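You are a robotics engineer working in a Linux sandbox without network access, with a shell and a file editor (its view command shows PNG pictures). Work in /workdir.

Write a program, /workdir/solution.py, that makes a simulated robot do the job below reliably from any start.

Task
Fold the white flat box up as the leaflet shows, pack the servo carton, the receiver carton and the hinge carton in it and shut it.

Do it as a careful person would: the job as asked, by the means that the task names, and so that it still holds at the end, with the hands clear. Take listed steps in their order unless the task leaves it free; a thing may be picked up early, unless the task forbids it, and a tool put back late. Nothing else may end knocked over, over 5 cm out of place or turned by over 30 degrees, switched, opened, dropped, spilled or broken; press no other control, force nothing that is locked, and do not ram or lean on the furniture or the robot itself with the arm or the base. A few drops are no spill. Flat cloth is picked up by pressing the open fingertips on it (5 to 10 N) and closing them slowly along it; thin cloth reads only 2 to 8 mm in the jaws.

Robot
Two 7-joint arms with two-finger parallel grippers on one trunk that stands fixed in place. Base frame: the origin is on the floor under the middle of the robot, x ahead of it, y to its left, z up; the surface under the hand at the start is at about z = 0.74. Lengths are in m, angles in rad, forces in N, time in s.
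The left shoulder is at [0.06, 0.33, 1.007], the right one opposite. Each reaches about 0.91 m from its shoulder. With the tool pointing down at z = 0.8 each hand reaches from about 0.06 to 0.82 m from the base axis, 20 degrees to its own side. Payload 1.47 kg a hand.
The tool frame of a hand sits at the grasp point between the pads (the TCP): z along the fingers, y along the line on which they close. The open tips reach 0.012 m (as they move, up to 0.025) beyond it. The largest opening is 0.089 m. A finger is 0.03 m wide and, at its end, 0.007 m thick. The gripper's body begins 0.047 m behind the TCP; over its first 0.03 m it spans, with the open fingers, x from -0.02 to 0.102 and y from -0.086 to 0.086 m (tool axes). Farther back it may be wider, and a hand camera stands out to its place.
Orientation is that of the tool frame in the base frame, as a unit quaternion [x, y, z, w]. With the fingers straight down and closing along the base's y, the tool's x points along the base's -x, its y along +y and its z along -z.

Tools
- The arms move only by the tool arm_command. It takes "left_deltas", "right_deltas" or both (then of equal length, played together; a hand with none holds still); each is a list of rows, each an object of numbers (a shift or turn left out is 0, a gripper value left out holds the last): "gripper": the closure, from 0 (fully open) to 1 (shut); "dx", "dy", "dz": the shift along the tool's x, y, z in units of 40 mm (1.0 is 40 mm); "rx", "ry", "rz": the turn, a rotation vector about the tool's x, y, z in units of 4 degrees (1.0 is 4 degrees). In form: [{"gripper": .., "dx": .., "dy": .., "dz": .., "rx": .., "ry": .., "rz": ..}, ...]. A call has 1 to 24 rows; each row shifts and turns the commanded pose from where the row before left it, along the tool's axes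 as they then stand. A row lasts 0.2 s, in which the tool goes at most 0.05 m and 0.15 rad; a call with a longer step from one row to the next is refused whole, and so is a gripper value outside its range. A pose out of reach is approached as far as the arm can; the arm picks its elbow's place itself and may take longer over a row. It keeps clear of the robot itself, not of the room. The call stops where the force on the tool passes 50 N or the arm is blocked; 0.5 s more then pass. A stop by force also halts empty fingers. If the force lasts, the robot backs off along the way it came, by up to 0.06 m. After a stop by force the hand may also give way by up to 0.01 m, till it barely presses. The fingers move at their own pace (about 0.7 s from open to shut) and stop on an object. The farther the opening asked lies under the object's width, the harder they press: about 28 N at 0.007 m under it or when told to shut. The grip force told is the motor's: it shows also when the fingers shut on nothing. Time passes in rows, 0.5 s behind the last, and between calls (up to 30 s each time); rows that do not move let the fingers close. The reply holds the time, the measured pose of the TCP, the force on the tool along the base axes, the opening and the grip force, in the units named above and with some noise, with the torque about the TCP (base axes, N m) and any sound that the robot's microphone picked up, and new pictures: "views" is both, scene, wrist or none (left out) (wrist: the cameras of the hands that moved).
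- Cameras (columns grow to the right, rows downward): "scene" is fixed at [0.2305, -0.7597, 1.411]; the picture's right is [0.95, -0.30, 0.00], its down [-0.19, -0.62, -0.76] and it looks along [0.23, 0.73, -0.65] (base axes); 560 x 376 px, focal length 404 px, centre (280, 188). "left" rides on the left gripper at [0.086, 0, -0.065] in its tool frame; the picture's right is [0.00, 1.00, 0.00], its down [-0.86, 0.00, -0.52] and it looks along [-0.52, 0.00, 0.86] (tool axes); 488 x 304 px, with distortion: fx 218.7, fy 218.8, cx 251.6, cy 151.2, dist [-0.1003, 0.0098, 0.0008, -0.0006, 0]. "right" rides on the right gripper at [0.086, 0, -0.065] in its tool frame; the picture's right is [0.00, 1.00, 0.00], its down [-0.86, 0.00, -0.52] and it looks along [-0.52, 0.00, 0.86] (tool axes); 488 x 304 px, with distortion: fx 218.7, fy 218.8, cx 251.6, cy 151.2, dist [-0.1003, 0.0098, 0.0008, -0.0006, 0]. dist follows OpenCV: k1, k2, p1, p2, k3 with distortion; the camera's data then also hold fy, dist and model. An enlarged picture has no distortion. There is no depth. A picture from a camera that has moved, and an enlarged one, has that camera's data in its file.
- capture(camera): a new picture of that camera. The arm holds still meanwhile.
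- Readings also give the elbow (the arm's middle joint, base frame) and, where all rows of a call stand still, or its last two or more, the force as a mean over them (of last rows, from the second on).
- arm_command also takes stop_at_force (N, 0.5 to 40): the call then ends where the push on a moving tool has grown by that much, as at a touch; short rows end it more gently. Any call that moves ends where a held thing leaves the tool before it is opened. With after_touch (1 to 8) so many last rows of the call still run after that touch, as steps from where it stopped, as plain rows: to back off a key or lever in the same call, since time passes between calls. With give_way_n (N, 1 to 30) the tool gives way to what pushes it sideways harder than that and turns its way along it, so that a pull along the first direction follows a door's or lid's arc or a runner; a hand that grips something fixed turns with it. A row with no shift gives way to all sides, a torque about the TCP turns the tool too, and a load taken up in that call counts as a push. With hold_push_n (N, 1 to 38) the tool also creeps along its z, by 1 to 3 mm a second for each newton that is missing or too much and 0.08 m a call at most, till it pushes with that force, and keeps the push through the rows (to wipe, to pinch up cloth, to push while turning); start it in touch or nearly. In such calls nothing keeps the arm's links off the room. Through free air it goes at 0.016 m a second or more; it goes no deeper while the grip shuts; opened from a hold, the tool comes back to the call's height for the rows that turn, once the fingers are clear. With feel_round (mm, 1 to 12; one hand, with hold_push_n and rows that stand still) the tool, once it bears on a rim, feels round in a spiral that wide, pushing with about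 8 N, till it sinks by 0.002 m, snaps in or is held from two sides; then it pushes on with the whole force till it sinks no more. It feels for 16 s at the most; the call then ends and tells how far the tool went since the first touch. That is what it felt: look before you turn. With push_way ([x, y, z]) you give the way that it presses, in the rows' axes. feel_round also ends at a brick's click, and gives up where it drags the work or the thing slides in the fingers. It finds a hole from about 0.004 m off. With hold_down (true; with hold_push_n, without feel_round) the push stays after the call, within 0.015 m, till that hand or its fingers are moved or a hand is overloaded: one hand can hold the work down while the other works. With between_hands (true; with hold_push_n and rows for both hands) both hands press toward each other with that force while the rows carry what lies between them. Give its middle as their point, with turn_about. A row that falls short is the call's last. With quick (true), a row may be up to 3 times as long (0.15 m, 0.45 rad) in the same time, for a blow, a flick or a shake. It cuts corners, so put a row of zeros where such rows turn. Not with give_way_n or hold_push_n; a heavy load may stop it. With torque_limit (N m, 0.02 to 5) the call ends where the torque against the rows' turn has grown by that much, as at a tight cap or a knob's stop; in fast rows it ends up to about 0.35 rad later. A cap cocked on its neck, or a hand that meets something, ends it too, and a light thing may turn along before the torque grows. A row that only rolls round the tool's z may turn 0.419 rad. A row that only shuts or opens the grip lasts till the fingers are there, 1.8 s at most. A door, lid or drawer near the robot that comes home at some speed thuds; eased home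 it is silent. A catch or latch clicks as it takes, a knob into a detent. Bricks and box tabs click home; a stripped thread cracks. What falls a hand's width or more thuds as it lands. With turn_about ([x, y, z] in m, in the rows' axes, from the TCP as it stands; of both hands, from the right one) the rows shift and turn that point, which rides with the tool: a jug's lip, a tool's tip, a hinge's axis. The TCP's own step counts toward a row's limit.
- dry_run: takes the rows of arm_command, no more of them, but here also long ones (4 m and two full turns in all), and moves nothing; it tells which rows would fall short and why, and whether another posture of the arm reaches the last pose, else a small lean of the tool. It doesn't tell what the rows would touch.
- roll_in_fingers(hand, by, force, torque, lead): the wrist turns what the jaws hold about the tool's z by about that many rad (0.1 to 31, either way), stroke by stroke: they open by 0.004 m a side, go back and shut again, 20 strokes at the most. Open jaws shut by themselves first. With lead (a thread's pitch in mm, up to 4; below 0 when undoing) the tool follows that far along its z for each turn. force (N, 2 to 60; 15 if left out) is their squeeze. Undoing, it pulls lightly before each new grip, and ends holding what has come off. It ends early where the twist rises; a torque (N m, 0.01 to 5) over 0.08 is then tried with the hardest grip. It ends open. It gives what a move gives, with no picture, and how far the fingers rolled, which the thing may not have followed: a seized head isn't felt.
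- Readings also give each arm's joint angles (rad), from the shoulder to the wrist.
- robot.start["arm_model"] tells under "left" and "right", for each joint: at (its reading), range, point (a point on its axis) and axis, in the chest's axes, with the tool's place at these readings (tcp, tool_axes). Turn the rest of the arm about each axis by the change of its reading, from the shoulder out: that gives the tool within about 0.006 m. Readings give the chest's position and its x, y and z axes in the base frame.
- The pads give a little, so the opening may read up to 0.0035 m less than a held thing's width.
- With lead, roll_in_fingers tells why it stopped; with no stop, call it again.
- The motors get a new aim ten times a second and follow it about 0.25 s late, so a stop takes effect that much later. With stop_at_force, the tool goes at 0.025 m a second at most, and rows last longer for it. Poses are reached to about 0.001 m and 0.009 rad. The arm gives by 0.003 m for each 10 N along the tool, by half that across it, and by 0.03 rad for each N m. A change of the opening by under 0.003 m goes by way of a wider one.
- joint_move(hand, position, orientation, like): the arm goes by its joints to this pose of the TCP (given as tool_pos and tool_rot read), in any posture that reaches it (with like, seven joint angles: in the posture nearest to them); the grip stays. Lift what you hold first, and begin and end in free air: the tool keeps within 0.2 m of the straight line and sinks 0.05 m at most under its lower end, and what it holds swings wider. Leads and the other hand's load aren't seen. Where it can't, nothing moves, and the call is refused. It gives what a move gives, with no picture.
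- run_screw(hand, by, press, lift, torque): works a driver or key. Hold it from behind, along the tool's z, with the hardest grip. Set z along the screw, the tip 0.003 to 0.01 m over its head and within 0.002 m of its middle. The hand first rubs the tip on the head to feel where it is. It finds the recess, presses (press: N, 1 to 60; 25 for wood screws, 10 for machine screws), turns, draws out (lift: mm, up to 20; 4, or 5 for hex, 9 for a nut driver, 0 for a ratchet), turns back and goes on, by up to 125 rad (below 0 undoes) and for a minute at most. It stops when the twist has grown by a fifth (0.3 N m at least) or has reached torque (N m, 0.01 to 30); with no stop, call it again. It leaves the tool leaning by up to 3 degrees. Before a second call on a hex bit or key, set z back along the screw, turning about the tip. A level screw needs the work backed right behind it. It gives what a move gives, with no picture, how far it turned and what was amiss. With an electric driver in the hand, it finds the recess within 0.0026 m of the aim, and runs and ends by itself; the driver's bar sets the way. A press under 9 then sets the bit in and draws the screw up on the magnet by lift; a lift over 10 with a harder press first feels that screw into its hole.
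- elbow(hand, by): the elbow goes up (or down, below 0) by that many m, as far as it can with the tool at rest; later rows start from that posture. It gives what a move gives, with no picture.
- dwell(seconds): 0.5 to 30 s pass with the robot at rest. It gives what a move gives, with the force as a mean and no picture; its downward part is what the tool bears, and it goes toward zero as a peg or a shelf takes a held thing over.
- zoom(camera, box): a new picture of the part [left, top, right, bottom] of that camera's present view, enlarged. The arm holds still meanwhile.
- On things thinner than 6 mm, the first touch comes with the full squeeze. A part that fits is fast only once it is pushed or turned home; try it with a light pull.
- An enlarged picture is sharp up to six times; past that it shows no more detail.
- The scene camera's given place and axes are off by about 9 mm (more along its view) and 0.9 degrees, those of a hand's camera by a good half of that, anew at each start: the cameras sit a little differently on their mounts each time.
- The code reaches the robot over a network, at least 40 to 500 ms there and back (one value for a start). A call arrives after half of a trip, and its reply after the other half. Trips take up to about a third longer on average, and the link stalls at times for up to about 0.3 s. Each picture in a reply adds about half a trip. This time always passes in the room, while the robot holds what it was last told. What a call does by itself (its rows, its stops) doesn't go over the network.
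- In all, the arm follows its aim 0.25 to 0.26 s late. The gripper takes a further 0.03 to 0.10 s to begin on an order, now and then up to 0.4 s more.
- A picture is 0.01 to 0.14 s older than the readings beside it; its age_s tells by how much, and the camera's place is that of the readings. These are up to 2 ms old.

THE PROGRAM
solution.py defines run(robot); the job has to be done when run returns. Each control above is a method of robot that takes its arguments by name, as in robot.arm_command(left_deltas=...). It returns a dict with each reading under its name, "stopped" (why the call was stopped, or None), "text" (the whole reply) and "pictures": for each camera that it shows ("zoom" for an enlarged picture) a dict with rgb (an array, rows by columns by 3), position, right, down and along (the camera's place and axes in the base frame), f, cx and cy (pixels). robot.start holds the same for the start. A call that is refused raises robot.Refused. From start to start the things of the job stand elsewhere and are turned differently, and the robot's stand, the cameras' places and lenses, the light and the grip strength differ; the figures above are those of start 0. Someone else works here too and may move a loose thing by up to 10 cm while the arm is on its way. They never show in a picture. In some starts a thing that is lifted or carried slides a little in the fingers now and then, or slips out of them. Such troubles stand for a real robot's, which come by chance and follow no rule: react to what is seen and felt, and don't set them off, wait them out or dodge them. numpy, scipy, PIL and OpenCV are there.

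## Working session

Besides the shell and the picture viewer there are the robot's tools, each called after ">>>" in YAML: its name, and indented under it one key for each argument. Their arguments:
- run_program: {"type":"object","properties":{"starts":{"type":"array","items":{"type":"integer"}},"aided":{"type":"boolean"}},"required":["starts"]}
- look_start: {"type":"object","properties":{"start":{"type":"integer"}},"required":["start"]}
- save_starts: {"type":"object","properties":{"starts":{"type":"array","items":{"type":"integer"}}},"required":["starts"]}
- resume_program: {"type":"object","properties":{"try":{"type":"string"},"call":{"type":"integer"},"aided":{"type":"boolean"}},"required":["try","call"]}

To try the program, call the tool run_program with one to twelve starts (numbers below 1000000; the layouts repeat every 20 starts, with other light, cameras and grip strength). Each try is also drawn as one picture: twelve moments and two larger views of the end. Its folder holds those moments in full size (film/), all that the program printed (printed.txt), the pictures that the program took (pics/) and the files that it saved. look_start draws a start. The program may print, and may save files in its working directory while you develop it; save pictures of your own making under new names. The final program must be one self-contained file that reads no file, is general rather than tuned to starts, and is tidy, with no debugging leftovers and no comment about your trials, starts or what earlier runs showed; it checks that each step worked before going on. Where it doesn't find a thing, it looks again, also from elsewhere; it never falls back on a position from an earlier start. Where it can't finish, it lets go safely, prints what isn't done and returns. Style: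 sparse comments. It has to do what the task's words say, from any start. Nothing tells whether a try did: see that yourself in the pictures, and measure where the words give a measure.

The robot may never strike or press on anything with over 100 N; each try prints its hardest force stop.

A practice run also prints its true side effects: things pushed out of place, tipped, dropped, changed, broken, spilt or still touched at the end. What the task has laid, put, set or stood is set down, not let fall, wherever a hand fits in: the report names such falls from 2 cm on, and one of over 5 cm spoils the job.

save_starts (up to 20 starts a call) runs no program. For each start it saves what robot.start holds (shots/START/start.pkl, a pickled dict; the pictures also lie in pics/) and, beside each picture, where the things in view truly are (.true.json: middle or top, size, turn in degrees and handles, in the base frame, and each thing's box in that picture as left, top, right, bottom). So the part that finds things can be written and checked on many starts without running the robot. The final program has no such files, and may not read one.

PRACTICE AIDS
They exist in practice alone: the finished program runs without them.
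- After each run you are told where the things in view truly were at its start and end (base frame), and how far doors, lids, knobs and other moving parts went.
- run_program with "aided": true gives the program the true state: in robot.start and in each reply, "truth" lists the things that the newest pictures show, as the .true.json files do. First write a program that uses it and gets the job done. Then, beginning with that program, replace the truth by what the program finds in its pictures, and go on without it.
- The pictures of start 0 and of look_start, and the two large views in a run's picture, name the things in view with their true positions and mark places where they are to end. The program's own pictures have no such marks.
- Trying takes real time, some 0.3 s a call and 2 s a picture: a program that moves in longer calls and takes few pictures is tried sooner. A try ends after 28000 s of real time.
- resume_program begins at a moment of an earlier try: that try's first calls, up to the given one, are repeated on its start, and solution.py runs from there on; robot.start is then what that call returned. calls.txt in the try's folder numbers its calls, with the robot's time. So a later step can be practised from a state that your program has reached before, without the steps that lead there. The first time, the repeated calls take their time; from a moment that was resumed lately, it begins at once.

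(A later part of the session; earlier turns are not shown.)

```bash
cd /workdir && sed -n 1,420p solution.py
```

```text
"""Folds a flat mailer box, packs three cartons into it and shuts it.

Lengths are in mm, angles in degrees, forces in N. The box frame lies on the table under the
middle of the box's floor: y points to the front wall, x to the side that is far from the robot.
"""
import re
from contextlib import suppress
from functools import partial
from itertools import product

import cv2
import numpy as np
from scipy.optimize import least_squares
from scipy.spatial.transform import Rotation

HANDS = ("left", "right")
X, Y, Z = np.eye(3)
OPEN = 88.6
TABLE = 740.0
SHOULDER = {"left": np.array([60.0, 330.0, 0.0]), "right": np.array([60.0, -330.0, 0.0])}


class Failed(Exception):
    pass


def sin(a):
    return np.sin(np.radians(a))


def cos(a):
    return np.cos(np.radians(a))


def vec(*v):
    return np.array(v, float)


def turn(axis, angle):
    return Rotation.from_rotvec(np.radians(angle) * np.asarray(axis, float)).as_matrix()


def heading(angle):
    return vec(cos(angle), sin(angle), 0)


def steps(a, b, size):
    """Values after a, up to b, at most size apart."""
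    return np.linspace(a, b, int(np.ceil(abs(b - a) / size - 1e-9)) + 1)[1:]


def stance(camera, lean=0.0, toward=0.0):
    """Fingers down, the camera on the given heading, the wrist leaning toward another."""
    return turn(np.cross(Z, heading(toward)), lean) @ turn(Z, camera) @ np.diag([1.0, -1.0, -1.0])


def tip_reach(gap):
    """How far the fingertips stand beyond the TCP; the fingers swing on 55 mm links."""
    return np.sqrt(55.0 ** 2 - (gap / 2 - 9) ** 2) - 29.95


def outward(hand, point):
    """The level direction from the hand's shoulder to a point."""
    way = (point - SHOULDER[hand]) * (X + Y)
    return way / np.linalg.norm(way)


class Pose:
    """A hand's place, given by the point midway between its fingertips."""

    def __init__(self, tip, axes, gap):
        self.tip, self.axes, self.gap = np.array(tip, float), axes, gap

    @property
    def tcp(self):
        return self.tip - tip_reach(self.gap) * self.axes[:, 2]

    def moved(self, by):
        return Pose(self.tip + by, self.axes, self.gap)

    def at_height(self, z):
        return self.moved(Z * (TABLE + z - self.tip[2]))

    def with_gap(self, gap):
        return Pose(self.tip, self.axes, gap)

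    def toward(self, other, stride, least=1):
        spin = Rotation.from_matrix(self.axes.T @ other.axes).as_rotvec()
        way = max(np.linalg.norm(other.tip - self.tip), np.linalg.norm(other.tcp - self.tcp))
        n = max(least, int(np.ceil(max(way / stride, np.degrees(np.linalg.norm(spin)) / 7) - 1e-6)))
        return [Pose(self.tip + (other.tip - self.tip) * k / n,
                     self.axes @ Rotation.from_rotvec(spin * k / n).as_matrix(), other.gap)
                for k in range(1, n + 1)]


class Rig:
    """Moves the hands by absolute poses."""

    def __init__(self, robot):
        self.robot = robot
        self.reply = robot.start
        self.clicks = 0
        self.laden = False
        self.aim = {hand: self.pose(hand) for hand in HANDS}

    def call(self, control, **arguments):
        """Runs a control and tells why it was stopped, if it was."""
        self.reply = getattr(self.robot, control)(**arguments)
        self.clicks += sum(line.count("click") for line in self.reply["text"].splitlines() if line.startswith("heard"))
        if self.reply["stopped"]:
            self.aim = {hand: self.pose(hand) for hand in HANDS}
        return self.reply["stopped"]

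    def pose(self, hand):
        axes = Rotation.from_quat(self.reply[hand + "_tool_rot"]).as_matrix()
        gap = float(np.clip(1000 * self.reply[hand + "_finger_gap"], 0, OPEN))
        return Pose(1000 * vec(*self.reply[hand + "_tool_pos"]) + tip_reach(gap) * axes[:, 2], axes, gap)

    def force(self, hand):
        return vec(*self.reply.get(hand + "_mean force", self.reply[hand + "_wrist_force"]))

    def rows(self, hand, poses):
        rows, last = [], self.aim[hand]
        for pose in poses:
            shift = last.axes.T @ (pose.tcp - last.tcp) / 40
            spin = Rotation.from_matrix(last.axes.T @ pose.axes).as_rotvec(degrees=True) / 4
            row = dict(zip(("dx", "dy", "dz", "rx", "ry", "rz"), np.r_[shift, spin].round(7).tolist()))
            # For a smaller change the fingers would first open wider.
            if abs(pose.gap - last.gap) > 3:
                row["gripper"] = float(np.clip(1 - pose.gap / OPEN, 0, 1))
            rows.append(row)
            last = pose
        return rows

    def play(self, paths, resumes=3):
        """Plays one pose a row. Raises Failed where an arm is stopped or falls short."""
        n = max(map(len, paths.values()))
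        paths = {hand: path + [path[-1]] * (n - len(path)) for hand, path in paths.items()}
        while n:
            size, before = int(np.ceil(n / np.ceil(n / 24))), dict(self.aim)
            rows = {hand + "_deltas": self.rows(hand, path[:size]) for hand, path in paths.items()}
            stopped, text = self.call("arm_command", **rows), self.reply["text"]
            if stopped and (self.laden or not resumes or "left the tool" not in text):
                raise Failed(f"an arm was stopped: {stopped}")
            if stopped:
                # Card that slides off one of two fingers ends the call, and both arms go slack.
                done = int(re.search(r"row (\d+)", f"{text} row {size}").group(1)) - 1
                rest = {hand: paths.get(hand, [before[hand]] * n)[done:] for hand in HANDS}
                self.play({hand: self.path(hand, path[:1], 6.0) for hand, path in rest.items()}, resumes - 1)
                return self.play(rest, resumes - 1)
            for hand, path in paths.items():
                self.aim[hand] = path[size - 1]
            for hand, path in paths.items():
                if hand + " hand out of reach" in text:
                    self.aim[hand] = self.pose(hand)
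                    if np.linalg.norm(self.aim[hand].tip - path[size - 1].tip) > 8:
                        raise Failed(f"the {hand} hand fell short")
            paths, n = {hand: path[size:] for hand, path in paths.items()}, n - size

    def path(self, hand, poses, stride):
        path = [self.aim[hand]]
        for pose in poses:
            path += path[-1].toward(pose, stride)
        return path[1:]

    def move(self, hand, *poses, stride=25.0, still=0):
        path = self.path(hand, poses, stride)
        self.play({hand: path + [path[-1]] * still})

    def together(self, *pairs, stride=25.0, still=0):
        """Moves both hands in step."""
        paths = {hand: [self.aim[hand]] for hand in HANDS}
        for pair in pairs:
            n = max(len(paths[hand][-1].toward(pair[hand], stride)) for hand in HANDS)
            for hand, path in paths.items():
                path += path[-1].toward(pair[hand], stride, n)
        self.play({hand: path[1:] + [path[-1]] * still for hand, path in paths.items()})

    def feel(self, hand, *poses, stride=4.0):
        """Moves, then gives the mean force on the tool."""
        self.move(hand, *poses, stride=stride, still=3)
        return self.force(hand)

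    def grope(self, hand, pose):
        """Goes slowly toward the pose, and stops at a touch."""
        rows = self.rows(hand, self.path(hand, [pose], 2.5))
        if not self.call("arm_command", stop_at_force=4, **{hand + "_deltas": rows}):
            self.aim[hand] = pose

    def wait(self, seconds):
        self.call("dwell", seconds=seconds)

    def jump(self, hand, pose):
        """Goes there by the joints, with the elbow up."""
        side = np.sign(SHOULDER[hand][1])
        out = outward(hand, pose.tip)
        base = -side * np.arctan2(out[1], out[0])
        wrist = (base + side * np.arctan2(pose.axes[1, 0], pose.axes[0, 0]) + np.pi) % (2 * np.pi) - np.pi
        if abs(pose.gap - self.aim[hand].gap) > 3:
            self.move(hand, self.aim[hand].with_gap(pose.gap))
        self.call("joint_move", hand=hand, position=(pose.tcp / 1000).tolist(),
                  orientation=Rotation.from_matrix(pose.axes).as_quat().tolist(),
                  like=[float(base), 0.2, 0.0, 2.1, 0.0, 0.9, float(wrist)])
        if self.reply["stopped"]:
            raise Failed(f"an arm was stopped: {self.reply['stopped']}")
        self.aim[hand] = pose

    def rise(self, hand, height=110.0):
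        """Takes the load off the hand and lifts it."""
        now = self.pose(hand)
        if now.tip[2] < TABLE + height - 5:
            now = now.with_gap(min(OPEN, self.aim[hand].gap + 12))
            self.move(hand, now, now.moved(6 * Z), now.at_height(height))

    def withdraw(self, hand):
        """Lets go, and draws the fingers out from whatever they are in or under."""
        now = self.pose(hand)
        now = now.with_gap(min(OPEN, now.gap + 14))
        self.move(hand, now, stride=8, still=2)
        if now.tip[2] < TABLE + 200:
            self.move(hand, now.moved(-70 * now.axes[:, 2]), stride=12)
        self.rise(hand, 280)

    def travel(self, hand, pose, height=110.0):
        """Goes to a place above the pose."""
        self.rise(hand, height)
        pose = pose.at_height(max(height, pose.tip[2] - TABLE))
        try:
            self.jump(hand, pose)
        except self.robot.Refused:
            self.move(hand, pose)

    def downward(self, hand):
        """Which way to shift the aim so that the springy arm presses straight down."""
        return -0.4 * outward(hand, self.aim[hand].tip) - Z

    def press(self, hand, pose, force):
        """Comes down to the pose, where the hand should touch, and presses."""
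        self.feel(hand, pose, pose.moved(5 * self.downward(hand)), stride=6)
        self.bear(hand, force)

    def bear(self, hand, force):
        push = self.force(hand)
        for _ in range(7):
            if abs(push[2] - force) < 3:
                return
            give = np.clip((self.pose(hand).tcp - self.aim[hand].tcp)[2] / max(push[2], 1), 0.15, 0.7)
            depth = np.clip((force - push[2]) * give, -6, 10 if push[2] > 3 else 4)
            push = self.feel(hand, self.aim[hand].moved(depth * self.downward(hand) + 0.4 * push * (X + Y)))
        raise Failed(f"the {hand} hand found nothing firm to press on")


# Size; hue, its leeway and the depth of colour.
CARTONS = {"servo": ((56, 36, 20), (20, 9, 0.2)),
           "receiver": ((58, 36, 18), (179, 20, 0.1)),
           "hinge": ((52, 32, 18), (276, 20, 0.1))}


def lattice(xs, ys):
    return np.array([(x, y, 0) for y in ys for x in xs], float)


def mirrored(*half):
    return [*half, *[(-x, y) for x, y in half[::-1]]]


def cut_pattern():
    """For each panel: its parent, the heading and distance of its crease, and its flat outline."""
    panels = {
        "floor": (None, 0, 0, mirrored((96.5, -81.7), (96.5, 81.7))),
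        "front": ("floor", 90, 81.7, mirrored((97.8, 81.7), (97.8, 134.7))),
        "top": ("front", 90, 134.7, mirrored((93.5, 134.7), (93.5, 141.4))),
        "inner": ("top", 90, 141.4, mirrored((93.5, 141.4), (91, 192), (70, 192), (68, 195), (35, 195), (33, 192))),
        "back": ("floor", -90, 81.7, mirrored((97, -134.5), (97, -81.7))),
        "lid": ("back", -90, 134.5, mirrored((92.6, -287.4), (92.6, -134.5))),
        "flap": ("lid", -90, 287.4, mirrored((76, -331.7), (88, -287.4)))}
    side = np.array([(96.5, -78.3), (149.8, -78.3), (149.8, 78.3), (96.5, 78.3)])
    ear = np.array([(99.3, 78.3), (148, 78.3), (148, 118), (137.5, 138), (99.3, 138)])
    wing = np.array([(92.6, -282.2), (137.5, -264.2), (137.5, -190.5), (128, -172.3), (119, -158.7), (110, -149.2),
                     (101, -143.4), (92.6, -141.5)])
    for sx in (-1, 1):
        panels["side", sx] = ("floor", 90 - 90 * sx, 96.5, (side * (sx, 1))[::sx])
        panels["wing", sx] = ("lid", 90 - 90 * sx, 92.6, (wing * (sx, 1))[::sx])
        for sy in (-1, 1):
            panels["ear", sx, sy] = (("side", sx), 90 * sy, 78.3, (ear * (sx, sy))[::sx * sy])
    return panels


class Box:
    """Where the box lies, and how far each crease is bent."""

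    def __init__(self):
        self.panels = cut_pattern()
        self.origin, self.yaw = vec(0, 0, TABLE), 0.0
        self.bend = dict.fromkeys(self.panels, 0.0)
        self.slack = dict.fromkeys(self.panels, 0.2)
        self.sheet = np.full((1400, 1400), 255, np.uint8)
        rim = []
        for k, (*_, outline) in enumerate(self.panels.values()):
            corners = np.c_[outline, np.zeros(len(outline))]
            cv2.fillPoly(self.sheet, [np.round(2 * corners[:, :2] + 700).astype(np.int32)], k)
            for a, b in zip(corners, np.roll(corners, -1, 0)):
                length = np.linalg.norm(b - a)
                n = int(length / 5)
                rim += [(k, a + (b - a) * (i + 0.5) / n, np.cross(b - a, Z) / length) for i in range(n)]
        self.owner, self.rim, self.outward = map(np.array, zip(*rim))
        self.cut = self.panel_at(self.rim + self.outward) == 255

    @property
    def axes(self):
        return turn(Z, self.yaw)

    def place(self, point):
        return self.origin + point @ self.axes.T

    def local(self, point):
        return (point - self.origin) @ self.axes

    def room(self, points):
        """How far inside the walls the points are."""
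        return np.min(vec(96.5, 78) - np.abs(self.local(points)[..., :2]), -1)

    def expect(self, panel, bend, slack=12.0):
        self.bend[panel], self.slack[panel] = bend, slack

    def panel_at(self, flat):
        cell = np.clip(np.round(2 * flat[:, :2] + 700), 0, 1399).astype(int)
        return self.sheet[cell[:, 1], cell[:, 0]]

    @property
    def state(self):
        return np.r_[self.origin[:2], self.yaw, list(self.bend.values())]

    @state.setter
    def state(self, values):
        self.origin, self.yaw = vec(*values[:2], TABLE), values[2]
        self.bend = dict(zip(self.panels, values[3:]))

    def frames(self, state):
        """The rotations and shifts that take the panels from the flat pattern into the room."""
        frames = {"floor": (turn(Z, state[2]), vec(*state[:2], TABLE + 1.5))}
        for (name, (parent, out, distance, _)), bend in zip(self.panels.items(), state[3:]):
            if parent:
                axes, shift = frames[parent]
                bent = axes @ turn(heading(out - 90), bend)
                frames[name] = bent, shift + (axes - bent) @ heading(out) * distance
        return [np.array(part) for part in zip(*frames.values())]

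    def in_room(self, state, owner, flat):
        axes, shift = (part[owner] for part in self.frames(state))
        return np.einsum("nij,nj->ni", axes, flat) + shift

    def nearest_card(self, eye, points):
        """How far toward each rim point, as a fraction, a ray first meets another panel."""
        nearest = np.full(len(points), np.inf)
        for k, (axes, shift) in enumerate(zip(*self.frames(self.state))):
            start, rays = (eye - shift) @ axes, (points - eye) @ axes
            share = -start[2] / (rays[:, 2] + 1e-9)
            hit = (self.panel_at(start + share[:, None] * rays) == k) & (share > 0) & (self.owner != k)
            nearest[hit] = np.minimum(nearest, share)[hit]
        return nearest

    def edges(self, eye):
        """What shows from there: the outline against the table, and raised cut edges seen face on.

        Gives each point's panel, its flat place, the direction across the edge and its kind."""
        axes = self.frames(self.state)[0][self.owner]
        points = self.in_room(self.state, self.owner, self.rim)
        sight = np.einsum("nji,nj->ni", axes, points - eye)
        ahead = np.sum(sight * self.outward, 1)
        across = (self.outward * sight[:, 2:] - Z * ahead[:, None]) * np.sign(sight[:, 2:])
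        across /= np.linalg.norm(across, axis=1, keepdims=True) + 1e-9
        aside = np.einsum("nij,nj->ni", axes, across)
        outline = np.all([np.isinf(self.nearest_card(eye, points + d * aside)) for d in (1.0, 3.5, 7.0)], 0)
        ridge = (self.cut & (ahead < 0) & (np.abs(across[:, 2]) > 0.65) & (points[:, 2] > TABLE + 10)
                 & (self.nearest_card(eye, points) > 0.997))
        brink = self.rim + 1.5 * np.where(self.cut[:, None], Z * np.sign(across), across)
        index = np.r_[np.flatnonzero(outline), np.flatnonzero(ridge)]
        return (self.owner[index], np.vstack([brink[outline], self.rim[ridge]]), aside[index],
                np.arange(len(index)) >= outline.sum())


class Carton:
    def __init__(self, centre, yaw, size):
        self.centre, self.yaw, self.size = centre, yaw, size

    @property
    def foot(self):
        return self.centre - self.size[2] / 2 * Z

    def corners(self):
        signs = np.array(list(np.ndindex(2, 2, 2))) - 0.5
        return self.centre + (signs * self.size) @ turn(Z, self.yaw).T

    def opening(self, camera):
        """How wide the fingers open for it with the camera on this heading."""
        return np.clip(np.ptp(self.corners() @ heading(camera + 90)) + 20, 54, OPEN)

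    def distance(self, points):
        beyond = np.abs((points - self.centre) @ turn(Z, self.yaw)) - vec(*self.size) / 2
        return np.linalg.norm(np.maximum(beyond[:, :2], 0), axis=1).min()

    def is_like(self, other):
        return np.linalg.norm((self.centre - other.centre)[:2]) < 12 and abs(sin(self.yaw - other.yaw)) < 0.25


class View:
    """A picture from a hand's camera. Card is warmer in colour than the table, however it is lit."""

    def __init__(self, hand, picture, mount, table=None):
        self.hand, self.picture, self.mount = hand, picture, mount
        self.position = 1000 * vec(*picture["position"])
        self.axes = np.array([picture[key] for key in ("right", "down", "along")], float).T
        rgb = cv2.GaussianBlur(np.asarray(picture["rgb"], "f4"), (0, 0), 0.8) + 2
        warmth, light = np.log(rgb[..., 0] / rgb[..., 2]), rgb.max(2)
        if table is None:
            lit = light > 0.4 * np.percentile(light, 90)
            level = np.percentile(warmth[lit], 10)
            for _ in range(4):
                near = lit & (np.abs(warmth - level) < 0.045)
```

```bash
cd /workdir && sed -n 420,880p solution.py
```

```text
                near = lit & (np.abs(warmth - level) < 0.045)
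                level = np.median(warmth[near])
            table = np.median(rgb[near] / light[near, None], 0) * np.median(light[near])
        self.table = table
        warmth -= np.log(table[0] / table[2])
        self.warmth = np.where(light > 248, np.maximum(warmth, 0.15), warmth)
        self.light = light / table.max()
        self.hue, self.saturation, _ = cv2.split(cv2.cvtColor(rgb / table, cv2.COLOR_RGB2HSV))

    @property
    def eye(self):
        return self.position + self.axes @ self.mount[:3]

    def project(self, points, mount=None):
        mount, lens = self.mount if mount is None else mount, self.picture
        local = ((points - self.position) @ self.axes - mount[:3]) @ turn(mount[3:], 1)
        depth = np.maximum(local[..., 2], 1)
        x, y = local[..., 0] / depth, local[..., 1] / depth
        k1, k2, p1, p2, k3 = lens.get("dist", np.zeros(5))
        r2 = x * x + y * y
        gain = 1 + r2 * (k1 + r2 * (k2 + r2 * k3)) + 2 * (p1 * y + p2 * x)
        return np.stack([lens["cx"] + lens["f"] * (x * gain + p2 * r2),
                         lens["cy"] + lens.get("fy", lens["f"]) * (y * gain + p1 * r2)], -1)

    def ground(self, pixel, z):
        """The point at this height that shows at the pixel."""
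        sight = self.axes @ vec(pixel[0] - self.picture["cx"], pixel[1] - self.picture["cy"], self.picture["f"])
        guess = self.eye + sight * (z - self.eye[2]) / min(sight[2], -30)
        return vec(*least_squares(lambda p: self.project(vec(*p, z)) - pixel, guess[:2]).x, z)

    def depth(self, hue, leeway):
        """How deeply each pixel has this hue. Glare makes a colour pale but bright."""
        return (self.saturation * np.clip(self.light / 1.5, 0.45, 1)
                * (np.abs(self.hue - hue) < leeway) * (self.light > 0.2))

    def end_shift(self, carton, way, hue, leeway, palest):
        """How far the carton's end on this side lies from where it should."""
        end = carton.foot + way * np.ptp(carton.corners() @ way) / 2
        return 50 * self.share(self.depth(hue, leeway) > palest, end + np.outer(np.arange(-25, 25), way)) - 25

    def patches(self, hue, leeway, palest):
        """The convex outlines of the patches of one colour."""
        depth = self.depth(hue, leeway)
        for mask in (depth > palest + 0.12, depth > palest, (depth > palest) | (self.light > 1.4)):
            mask = cv2.morphologyEx(cv2.medianBlur(mask.astype("u1"), 3), cv2.MORPH_CLOSE, np.ones((5, 5)))
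            for contour in cv2.findContours(mask, cv2.RETR_EXTERNAL, cv2.CHAIN_APPROX_SIMPLE)[0]:
                hull = cv2.convexHull(contour)[:, 0]
                if cv2.contourArea(hull) < 80 or hull.min() < 2 or np.any(hull.max(0) + 3 > mask.shape[::-1]):
                    continue
                outlines = ((k * hull + (1 - k) * hull.mean(0)).astype("i4") for k in (0.6, 1.15, 1.5))
                core, body, halo = (cv2.fillConvexPoly(0 * mask, outline, 1) > 0 for outline in outlines)
                light, saturation = self.light[core], self.saturation[core]
                hole = (light < 0.5 * np.percentile(light, 70)) & (saturation < 0.8 * np.percentile(saturation, 70))
                wood = (np.abs(self.hue - hue) < 20) & (self.saturation > 0.3) & (self.light > 0.25)
                if (hole.mean() < 0.015 and wood[halo & ~body].mean() < 0.25
                        and np.all(np.percentile(depth[body], (75, 97)) > (palest, palest + 0.08))):
                    yield hull

    @staticmethod
    def sample(image, pixels):
        return cv2.remap(image, np.clip(pixels, -9, 9999).astype("f4"), None, cv2.INTER_LINEAR, borderValue=np.nan)

    def share(self, mask, points):
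        """The share of the points that show within the mask."""
        return np.nan_to_num(self.sample(mask.astype("f4"), self.project(points[None]))).mean()

    def search(self, pixels, normals, ridge, reach):
        """How far along each normal the edge really lies, and whether the place is open to view."""
        offsets = np.arange(-reach - 5, reach + 6)
        lines = pixels[:, None] + offsets[:, None] * normals[:, None]
        along = normals[:, None, ::-1] * (1, -1)
        warmth, light = (np.mean([self.sample(image, lines + d * along) for d in (-1.5, 0, 1.5)], 0)
                         for image in (self.warmth, self.light))

        def at(values, d):
            return values[:, 4 + d:values.shape[1] - 4 + d]

        glow = warmth * light
        step = (at(glow, -1) - at(glow, 1)) / at(light, -3)
        is_step = ((at(warmth, -3) > at(warmth, 3) + 0.06) & (at(warmth, 3) < 0.11) & (at(warmth, -3) > 0.07)
                   & (at(warmth, 3) > -0.1) & (at(light, -4) > 0.45))
        crest = at(warmth, 0) - np.maximum(at(warmth, -4), at(warmth, 4))
        is_crest = (crest > 0.04) & (at(warmth, 0) > 0.2) & (np.minimum(at(light, -4), at(light, 4)) > 0.3)
        shape = np.where(ridge[:, None], at(warmth, 0), at(glow, -1) - at(glow, 1))
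        strength = np.where(ridge[:, None], crest * is_crest, step * is_step)[:, 1:-1]
        before, here, after = shape[:, :-2], shape[:, 1:-1], shape[:, 2:]
        with np.errstate(all="ignore"):
            place = offsets[5:-5] + 0.5 * (before - after) / (before - 2 * here + after)
        peak = (here > before) & (here >= after) & (strength > 0.015)
        score = np.where(peak, np.minimum(strength, 0.1) / (1 + (2 * offsets[5:-5] / reach) ** 2), 0)
        best = np.arange(len(pixels)), score.argmax(1)
        return np.where(score[best] > 0, place[best], np.nan), light[:, reach + 1:reach + 10].min(1) > 0.42


class Eyes:
    """Keeps the box's model in line with what the hands' cameras show, and finds the cartons."""

    def __init__(self, robot, box):
        self.robot, self.box = robot, box
        self.mounts = {hand: np.zeros(6) for hand in HANDS}
        self.tables, self.doubt = {}, {}

    def view(self, hand, picture):
        view = View(hand, picture, self.mounts[hand], self.tables.get(hand))
        self.tables[hand] = view.table
        return view

    def look(self, hand):
        return self.view(hand, self.robot.capture(camera=hand)["pictures"][hand])

    def scan(self, view):
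        """Tries the box's outline at every place and turn in front of the robot."""
        box = self.box
        box.origin, box.yaw = TABLE * Z, 0.0
        owner, flat, aside, ridge = box.edges(view.eye)
        points, aside = (box.in_room(box.state, owner, flat) - box.origin)[~ridge][::4], aside[~ridge][::4]
        card = cv2.blur(((view.warmth > 0.07) & (view.light > 0.55)).astype("f4"), (3, 3))
        grid = box.origin + lattice(range(260, 640, 10), range(-380, 140, 10))[:, None]
        best = -np.inf, box.origin, box.yaw
        for yaw in range(-45, 46, 3):
            inside, outside = (view.sample(card, view.project(grid + (points + d * aside) @ turn(Z, yaw).T))
                               for d in (-8, 8))
            score = np.nansum(inside * (1 - outside), 1)
            if score.max() > best[0]:
                best = score.max(), grid[score.argmax(), 0], yaw
        _, box.origin, box.yaw = best

    def track(self, view, panel=None, drift=5.0):
        """Fits the box, trying other bends of the panel if need be. False if the box is not there."""
        box, before = self.box, self.box.state
        best = self.fit([view], drift) + 0.03, box.state, self.doubt
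        if panel and self.doubt[panel] > 3:
            for bend in range(0, 121, 20):
                box.state = before
                box.bend[panel] = bend
                best = max(best, (self.fit([view], drift), box.state, self.doubt), key=lambda fit: fit[0])
        share, box.state, self.doubt = best
        if share < 0.48:
            box.state = before
            return False
        for name in box.panels:
            if self.doubt[name] < 3:
                box.slack[name] = min(box.slack[name], 4.0)
        return True

    def fit(self, views, drift=5.0, calibrate=False):
        """Fits the box, and if asked the cameras' mounts. Gives the share of its edges that were found."""
        box, n = self.box, len(self.box.state)
        prior = np.r_[box.state, np.zeros(12)]
        play = calibrate * vec(5, 5, 8, 0.6, 0.6, 0.6)
        spread = np.r_[drift, drift, drift / 3, list(box.slack.values()), play, play]
        free, values = np.flatnonzero(spread > 0.25), np.r_[box.state, *self.mounts.values()]

        def misses(values):
            mounts = dict(zip(HANDS, values[n:].reshape(2, 6)))
            return np.vstack([(view.project(box.in_room(values[:n], *model), mounts[view.hand]) - target) * normal
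                              for view, model, target, normal in matches]).sum(1)

        for reach in (26, 18, 12, 7, 4, 4):
            matches, open_to_view = [], []
            for view in views:
                owner, flat, aside, ridge = box.edges(view.eye)
                spots = box.in_room(values[:n], owner, flat)
                pixels = view.project(spots)
                along = view.project(spots + np.cross(aside, spots - view.eye) / 300) - pixels
                normals = along[:, ::-1] * (-1, 1) / (np.linalg.norm(along, axis=1, keepdims=True) + 1e-9)
                offset, clear = view.search(pixels, normals, ridge, reach)
                seen, target = np.isfinite(offset), pixels + offset[:, None] * normals
                matches.append((view, (owner[seen], flat[seen]), target[seen], normals[seen]))
                open_to_view.append(seen | clear)
            miss = misses(values)
            slopes = np.stack([(misses(values + 0.01 * np.eye(len(values))[k]) - miss) / 0.01 for k in free], 1)
            change, stiff = np.zeros(len(free)), np.diag(spread[free] ** -2.0)
            for width in np.geomspace(reach / 2, max(reach / 6, 0.8), 6):
                weight = 0.25 / (1 + ((miss + slopes @ change) / width) ** 2) ** 2
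                normal = slopes.T @ (weight[:, None] * slopes) + stiff
                change = np.linalg.solve(normal, stiff @ (prior - values)[free] - slopes.T @ (weight * miss))
            values[free] += change
            box.state = values[:n]
            for hand, mount in zip(HANDS, values[n:].reshape(2, 6)):
                self.mounts[hand][:] = mount
        spread[free] = np.sqrt(np.diag(np.linalg.inv(normal)))
        self.doubt = dict(zip(["x", "y", "yaw", *box.panels], spread))
        found = np.sum(np.abs(miss + slopes @ change) < 2)
        return found / max(np.concatenate(open_to_view).sum(), 40)

    def match_carton(self, view, hull, size):
        """The carton, lying on the face given by its size, whose outline is most like the hull, and the misfit."""
        def carton(p):
            return Carton(vec(*p[:2], middle[2]), p[2], size)

        def misses(p):
            return (view.project(carton(p).corners()) @ ways).max(0) - (hull @ ways).max(0)

        ways = np.array([heading(a)[:2] for a in range(0, 360, 15)]).T
        middle = view.ground(hull.mean(0), TABLE + size[2] / 2)
        middle[2] += 3 * (self.box.room(middle) > 0)
        yaw = min(range(0, 180, 15), key=lambda yaw: np.ptp(misses((*middle[:2], yaw)).reshape(2, -1).sum(0)))
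        best = least_squares(misses, (*middle[:2], yaw), loss="soft_l1", max_nfev=15)
        return np.sqrt(np.mean(best.fun ** 2)) * np.linalg.norm(middle - view.eye) / view.picture["f"], carton(best.x)

    def find_carton(self, view, name, before=None):
        """The carton, flat or on its side. In doubt it lies as it did before, or else flat."""
        (length, width, height), colour = CARTONS[name]
        sizes, fits = ((length, width, height), (length, height, width)), [(np.inf, None)]
        for hull, size in product(view.patches(*colour), sizes):
            misfit, carton = self.match_carton(view, hull, size)
            misfit += 1.5 * (size != (before.size if before else sizes[0]))
            # One that has fallen by a wall may lean on it, or be partly hidden.
            if misfit < (9 if self.box.room(carton.centre) > -50 else 5):
                fits.append((misfit, carton))
        return min(fits, key=lambda fit: fit[0])[1]

    @staticmethod
    def table_edge(views):
        """How far ahead the dark floor gives way to the table."""
        xs = np.arange(120, 360, 4)
        grid = lattice(xs, range(-400, 500, 10)).reshape(-1, len(xs), 3) + TABLE * Z
        votes = 0
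        for view in views:
            floor, table = (view.sample(view.light, view.project(grid + d * X)) for d in (2, 18))
            votes += np.sum((floor < 0.7) & (np.abs(table - 1) < 0.2), 0)
        return xs[np.convolve(votes, np.ones(4), "same").argmax()]


class Crease:
    """Poses that put the pad of the outer finger at a place given from a level crease."""

    def __init__(self, job, hinge, out, camera):
        self.job, self.hinge, self.out, self.camera = job, vec(*hinge, 0), out, camera

    def pad(self, r, z, lean=8.0, gap=40.0):
        axes = stance(self.camera, lean, self.out)
        inward = -axes[:, 1] * np.sign(axes[:, 1] @ heading(self.out))
        return self.job.at(self.hinge + r * heading(self.out) + z * Z + inward * gap / 2, axes, gap)

    def arc(self, angle, r, dz=0.0, **hand):
        return self.pad(r * cos(angle) + 1.5 * sin(angle), r * sin(angle) + 1.5 - 1.5 * cos(angle) + dz, **hand)

    def angle(self, pose):
        """How far a panel is folded whose outside the pad touches."""
        out = self.job.box.axes @ heading(self.out)
        tip = pose.tip + pose.axes[:, 1] * np.sign(pose.axes[:, 1] @ out) * pose.gap / 2
        arm = tip - self.job.box.place(self.hinge + 1.5 * Z)
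        return (np.degrees(np.arctan2(arm[2], arm @ out) - 1.5 / np.hypot(arm[2], arm @ out)) + 90) % 360 - 90


class Job:
    def __init__(self, robot):
        self.rig = Rig(robot)
        self.box = Box()
        self.eyes = Eyes(robot, self.box)
        self.troubles = Failed, robot.Refused
        self.table_edge = None
        self.packed = []
        self.source = None

    # Looking

    def at(self, tip, axes, gap):
        return Pose(self.box.place(vec(*tip)), self.box.axes @ axes, gap)

    def look(self, hand, panel=None):
        view = self.eyes.look(hand)
        if not self.eyes.track(view, panel):
            raise Failed("the box is not where it was")
        return view

    def hover(self, hand, tip, axes, gap, panel=None):
        """Goes above a place on the box and finds the box anew from there."""
        self.rig.travel(hand, self.at(tip, axes, gap))
        return self.look(hand, panel)

    def inspect(self, hand, x, y, camera, panel=None):
        return self.hover(hand, vec(x, y, 130) - 40 * heading(camera), stance(camera), OPEN, panel)

    def overview(self, hand, x, y):
        self.rig.travel(hand, Pose(vec(x, y, TABLE + 300), stance(180), OPEN))
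        return self.eyes.look(hand)

    def find_box(self):
        for x, y in ((320, -230), (400, -130), (280, -330)):
            view = self.overview("right", x, y)
            self.eyes.scan(view)
            if self.eyes.fit([view], 15, calibrate=self.table_edge is None) > 0.5:
                return view
        raise Failed("the box is nowhere to be seen")

    def find_cartons(self, *names):
        found = {}
        for x, y in ((330, 150), (470, 130), (self.box.origin[0] - 90, self.box.origin[1]), (260, 20), (400, 300)):
            view = self.overview("left", x, y)
            for name in set(names) - set(found):
                if carton := self.eyes.find_carton(view, name):
                    found[name] = carton
            if len(found) == len(names):
                return view, list(found.values())
        raise Failed(f"the {' and '.join(set(names) - set(found))} carton is nowhere to be seen")

    def survey(self):
        """Finds the blank and, from several views of it, how the cameras sit on the hands."""
        views = [self.overview("left", 320, 170), self.find_box()]
        self.park("left")
        for hand, side in (("right", -1), ("left", 1)):
            for camera, height, lean in ((-90 * side, 170, 0), (0, 110, 0), (90 * side, 130, 15)):
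                tip = self.box.place(vec(0, 60 * side, height)) + 30 * heading(camera)
                self.rig.travel(hand, Pose(tip, stance(camera, lean, 90 * side), OPEN))
                views.append(self.eyes.look(hand))
            self.park(hand)
        if self.eyes.fit(views, 15, calibrate=True) < 0.7:
            raise Failed("the views of the blank do not agree")
        self.table_edge = self.eyes.table_edge(views)

    # Holding and sliding the box

    def park(self, hand):
        side = 1 if hand == "left" else -1
        self.rig.travel(hand, self.at((0, 250 * side, 200), stance(90 * side), OPEN))

    def hold(self, hand, y, lean, gap, force=27.0, z=3.0):
        """Pins the box to the table with the fingertips, the wrist leaning to its own side."""
        side = 90 if hand == "left" else -90
        tip, axes = vec(0, y, z + 15 * sin(lean)), stance(side, lean, side)
        self.hover(hand, tip, axes, gap)
        self.rig.move(hand, self.at(tip + 8 * Z, axes, gap))
        self.rig.press(hand, self.at(tip, axes, gap), force)

    def free_place(self, ys, room):
        """Of these places for the box along the table, the last one before it comes too near a carton."""
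        box, (_, cartons) = self.box, self.find_cartons(*CARTONS)
        x = max(400, self.table_edge + 186)
        rim = box.local(box.in_room(box.state, box.owner, box.rim))
        for y in ys:
            if min(carton.distance(rim + vec(x, y + 5, 0)) for carton in cartons) < room:
                break
        return vec(x, y, TABLE)

    def square_up(self):
        """Slides the blank, caught between two fingertips in opposite notches, square to the robot."""
        def pegs(loose, z):
            return {"left": self.at((-99.3 - 10 * loose, 153.3 + 10 * loose, z), stance(90), 0),
                    "right": self.at(vec(114 + 16 * loose, -144.2 - 7 * loose, z) + 15 * tilted[:, 0], tilted, 0)}

        rig, box, tilted = self.rig, self.box, stance(0, 25, 180)
        goal = self.free_place(np.arange(-330, box.origin[1] + 20, 5), 32)
        for _ in range(5):
            if np.linalg.norm(goal - box.origin) < 8 and abs(box.yaw) < 3:
                return
            for hand in HANDS:
                rig.travel(hand, pegs(1, 0)[hand])
            for hand in HANDS:
                self.look(hand)
            rig.together(pegs(1, 8))
            rig.together(pegs(1, 0), stride=4, still=3)
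            if all(rig.pose(hand).tip[2] < rig.aim[hand].tip[2] + 2 for hand in HANDS):
                way, middle = [pegs(0, 0)], vec(0, -69, 0)
                start, yaw = box.place(middle), box.yaw
                for k in steps(0, 1, 0.1):
                    box.yaw = (1 - k) * yaw
                    box.origin = start + k * (goal + middle - start) - box.axes @ middle
                    way.append(pegs(0, 0))
                rig.together(*way, stride=4, still=3)
                rig.together(pegs(0.4, 0), stride=5)
            rig.together(pegs(0.4, 110))
            self.look("left")
        raise Failed("the blank would not slide into place")

    def pinch(self, hand, pose):
        """Comes along the tool onto a panel and shuts the fingers on it."""
        rig = self.rig
        rig.move(hand, pose.moved(-45 * pose.axes[:, 2]).with_gap(40), pose.with_gap(40))
        rig.move(hand, pose.with_gap(pose.gap + 10), still=2)
        rig.move(hand, pose, still=2)
        if rig.pose(hand).gap < 1.2:
            raise Failed("the fingers missed the panel")

    def shift(self):
        """Slides the box by its finished front wall, so that the lid lies in reach of both hands."""
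        rig, box = self.rig, self.box
        self.park("right")
        goal = self.free_place(box.origin[1] + np.arange(0, 100, 5), 60)
        grip = (0, 78.4, 30), stance(0), 5.0
        self.hover("left", *grip[:2], 40)
        self.pinch("left", self.at(*grip))
        box.origin, box.yaw = goal, 0.0
        rig.feel("left", self.at(*grip), stride=12)
        rig.feel("left", self.at(*grip).with_gap(30))
        self.inspect("left", 40, 0, 0)

    # Folding

    def fold_until(self, panel, least, angle, overbend, viewpoint):
        """Overbends a panel until, having sprung back, it stays folded far enough."""
        box = self.box
        if box.slack[panel] > 5:
            self.inspect(*viewpoint, panel)
        for _ in range(3):
            short = least - box.bend[panel]
            if short <= 0:
                return
            overbend(angle + (min(3 + 1.5 * short, 8) if short < 12 else 0))
            self.inspect(*viewpoint, panel)
        if box.bend[panel] < least - 8:
            raise Failed(f"a panel stays at {box.bend[panel]:.0f} degrees")

    def catch_edge(self, hand, crease, length, preload):
        """Lifts a flat panel by pushing a pad against its cut edge. True if it came along."""
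        rig = self.rig
        out = self.box.axes @ heading(crease.out)
        near = np.linalg.norm((crease.pad(length, 0).tip - SHOULDER[hand])[:2]) < 245
        gap = 70.0 if near else 40.0
        rig.move(hand, crease.pad(length + 8, 40, gap=gap), crease.pad(length + 7, 5, gap=gap))
        if not preload:
            return True
        for low in (-0.5, -1.5, -2.5):
            if rig.feel(hand, crease.pad(length + 6, low, gap=gap))[2] > 1.5:
                break
        else:
            low = 0.3
        # A push away from the shoulder bends the arm down, one toward it up.
        way, depth = [crease.pad(length - 1, low, gap=gap)], 13.0
        low += 1.3 - 3.2 * out @ outward(hand, rig.aim[hand].tip)
        for _ in range(4):
            push = rig.feel(hand, *way, crease.pad(length - depth, low, gap=gap), stride=3)
            load, way = push @ out - 0.6 * max(push[2], 0), []
            if push @ out < 3:
                return False
            if load > preload - 1.5 and push[2] < 5:
                break
            low += np.clip(0.3 * (push[2] - 1), 0, 1.2)
            depth += np.clip(1.2 * (preload - load), 0, 4)
        arcs = [crease.arc(a, length - depth + (depth - 13) * max(a - 30, 0) / 30, low, gap=gap)
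                for a in (2, 5, *steps(5, 60, 5))]
        caught = rig.feel(hand, *arcs) @ out > 2.5
        rig.move(hand, crease.arc(35, length + 4, gap=gap), crease.pad(length + 6, 8, gap=gap), stride=8)
        return caught

    def get_under(self, hand, panel, crease, length):
        """Leaves the outer finger beside the panel's raised edge."""
        for preload in (11.5, 12.5, 13.5):
            self.rig.travel(hand, crease.pad(length - 10, 0))
            self.look(hand, panel)
            if self.catch_edge(hand, crease, length, preload if self.box.bend[panel] < 14 else 0):
                self.box.expect(panel, max(self.box.bend[panel], 20))
                self.look(hand)
                return
            self.box.expect(panel, 3)
        raise Failed("a panel's edge would not lift")

    def raise_panel(self, hand, panel, catch, fold, length, angle, wait=3.0):
        """Lifts a panel at one place along its crease and overbends it at another."""
        rig, r = self.rig, length - 11
        start = self.box.bend[panel] - 28
        if start > 20:
            rig.travel(hand, fold.arc(start, r))
            rig.move(hand, fold.arc(start, r))
        else:
            self.get_under(hand, panel, catch, length)
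            rig.move(hand, catch.pad(length, 3, gap=rig.aim[hand].gap),
                     *[catch.arc(a, r - 2) for a in steps(0, 75, 8)], stride=6)
            start = 75
```

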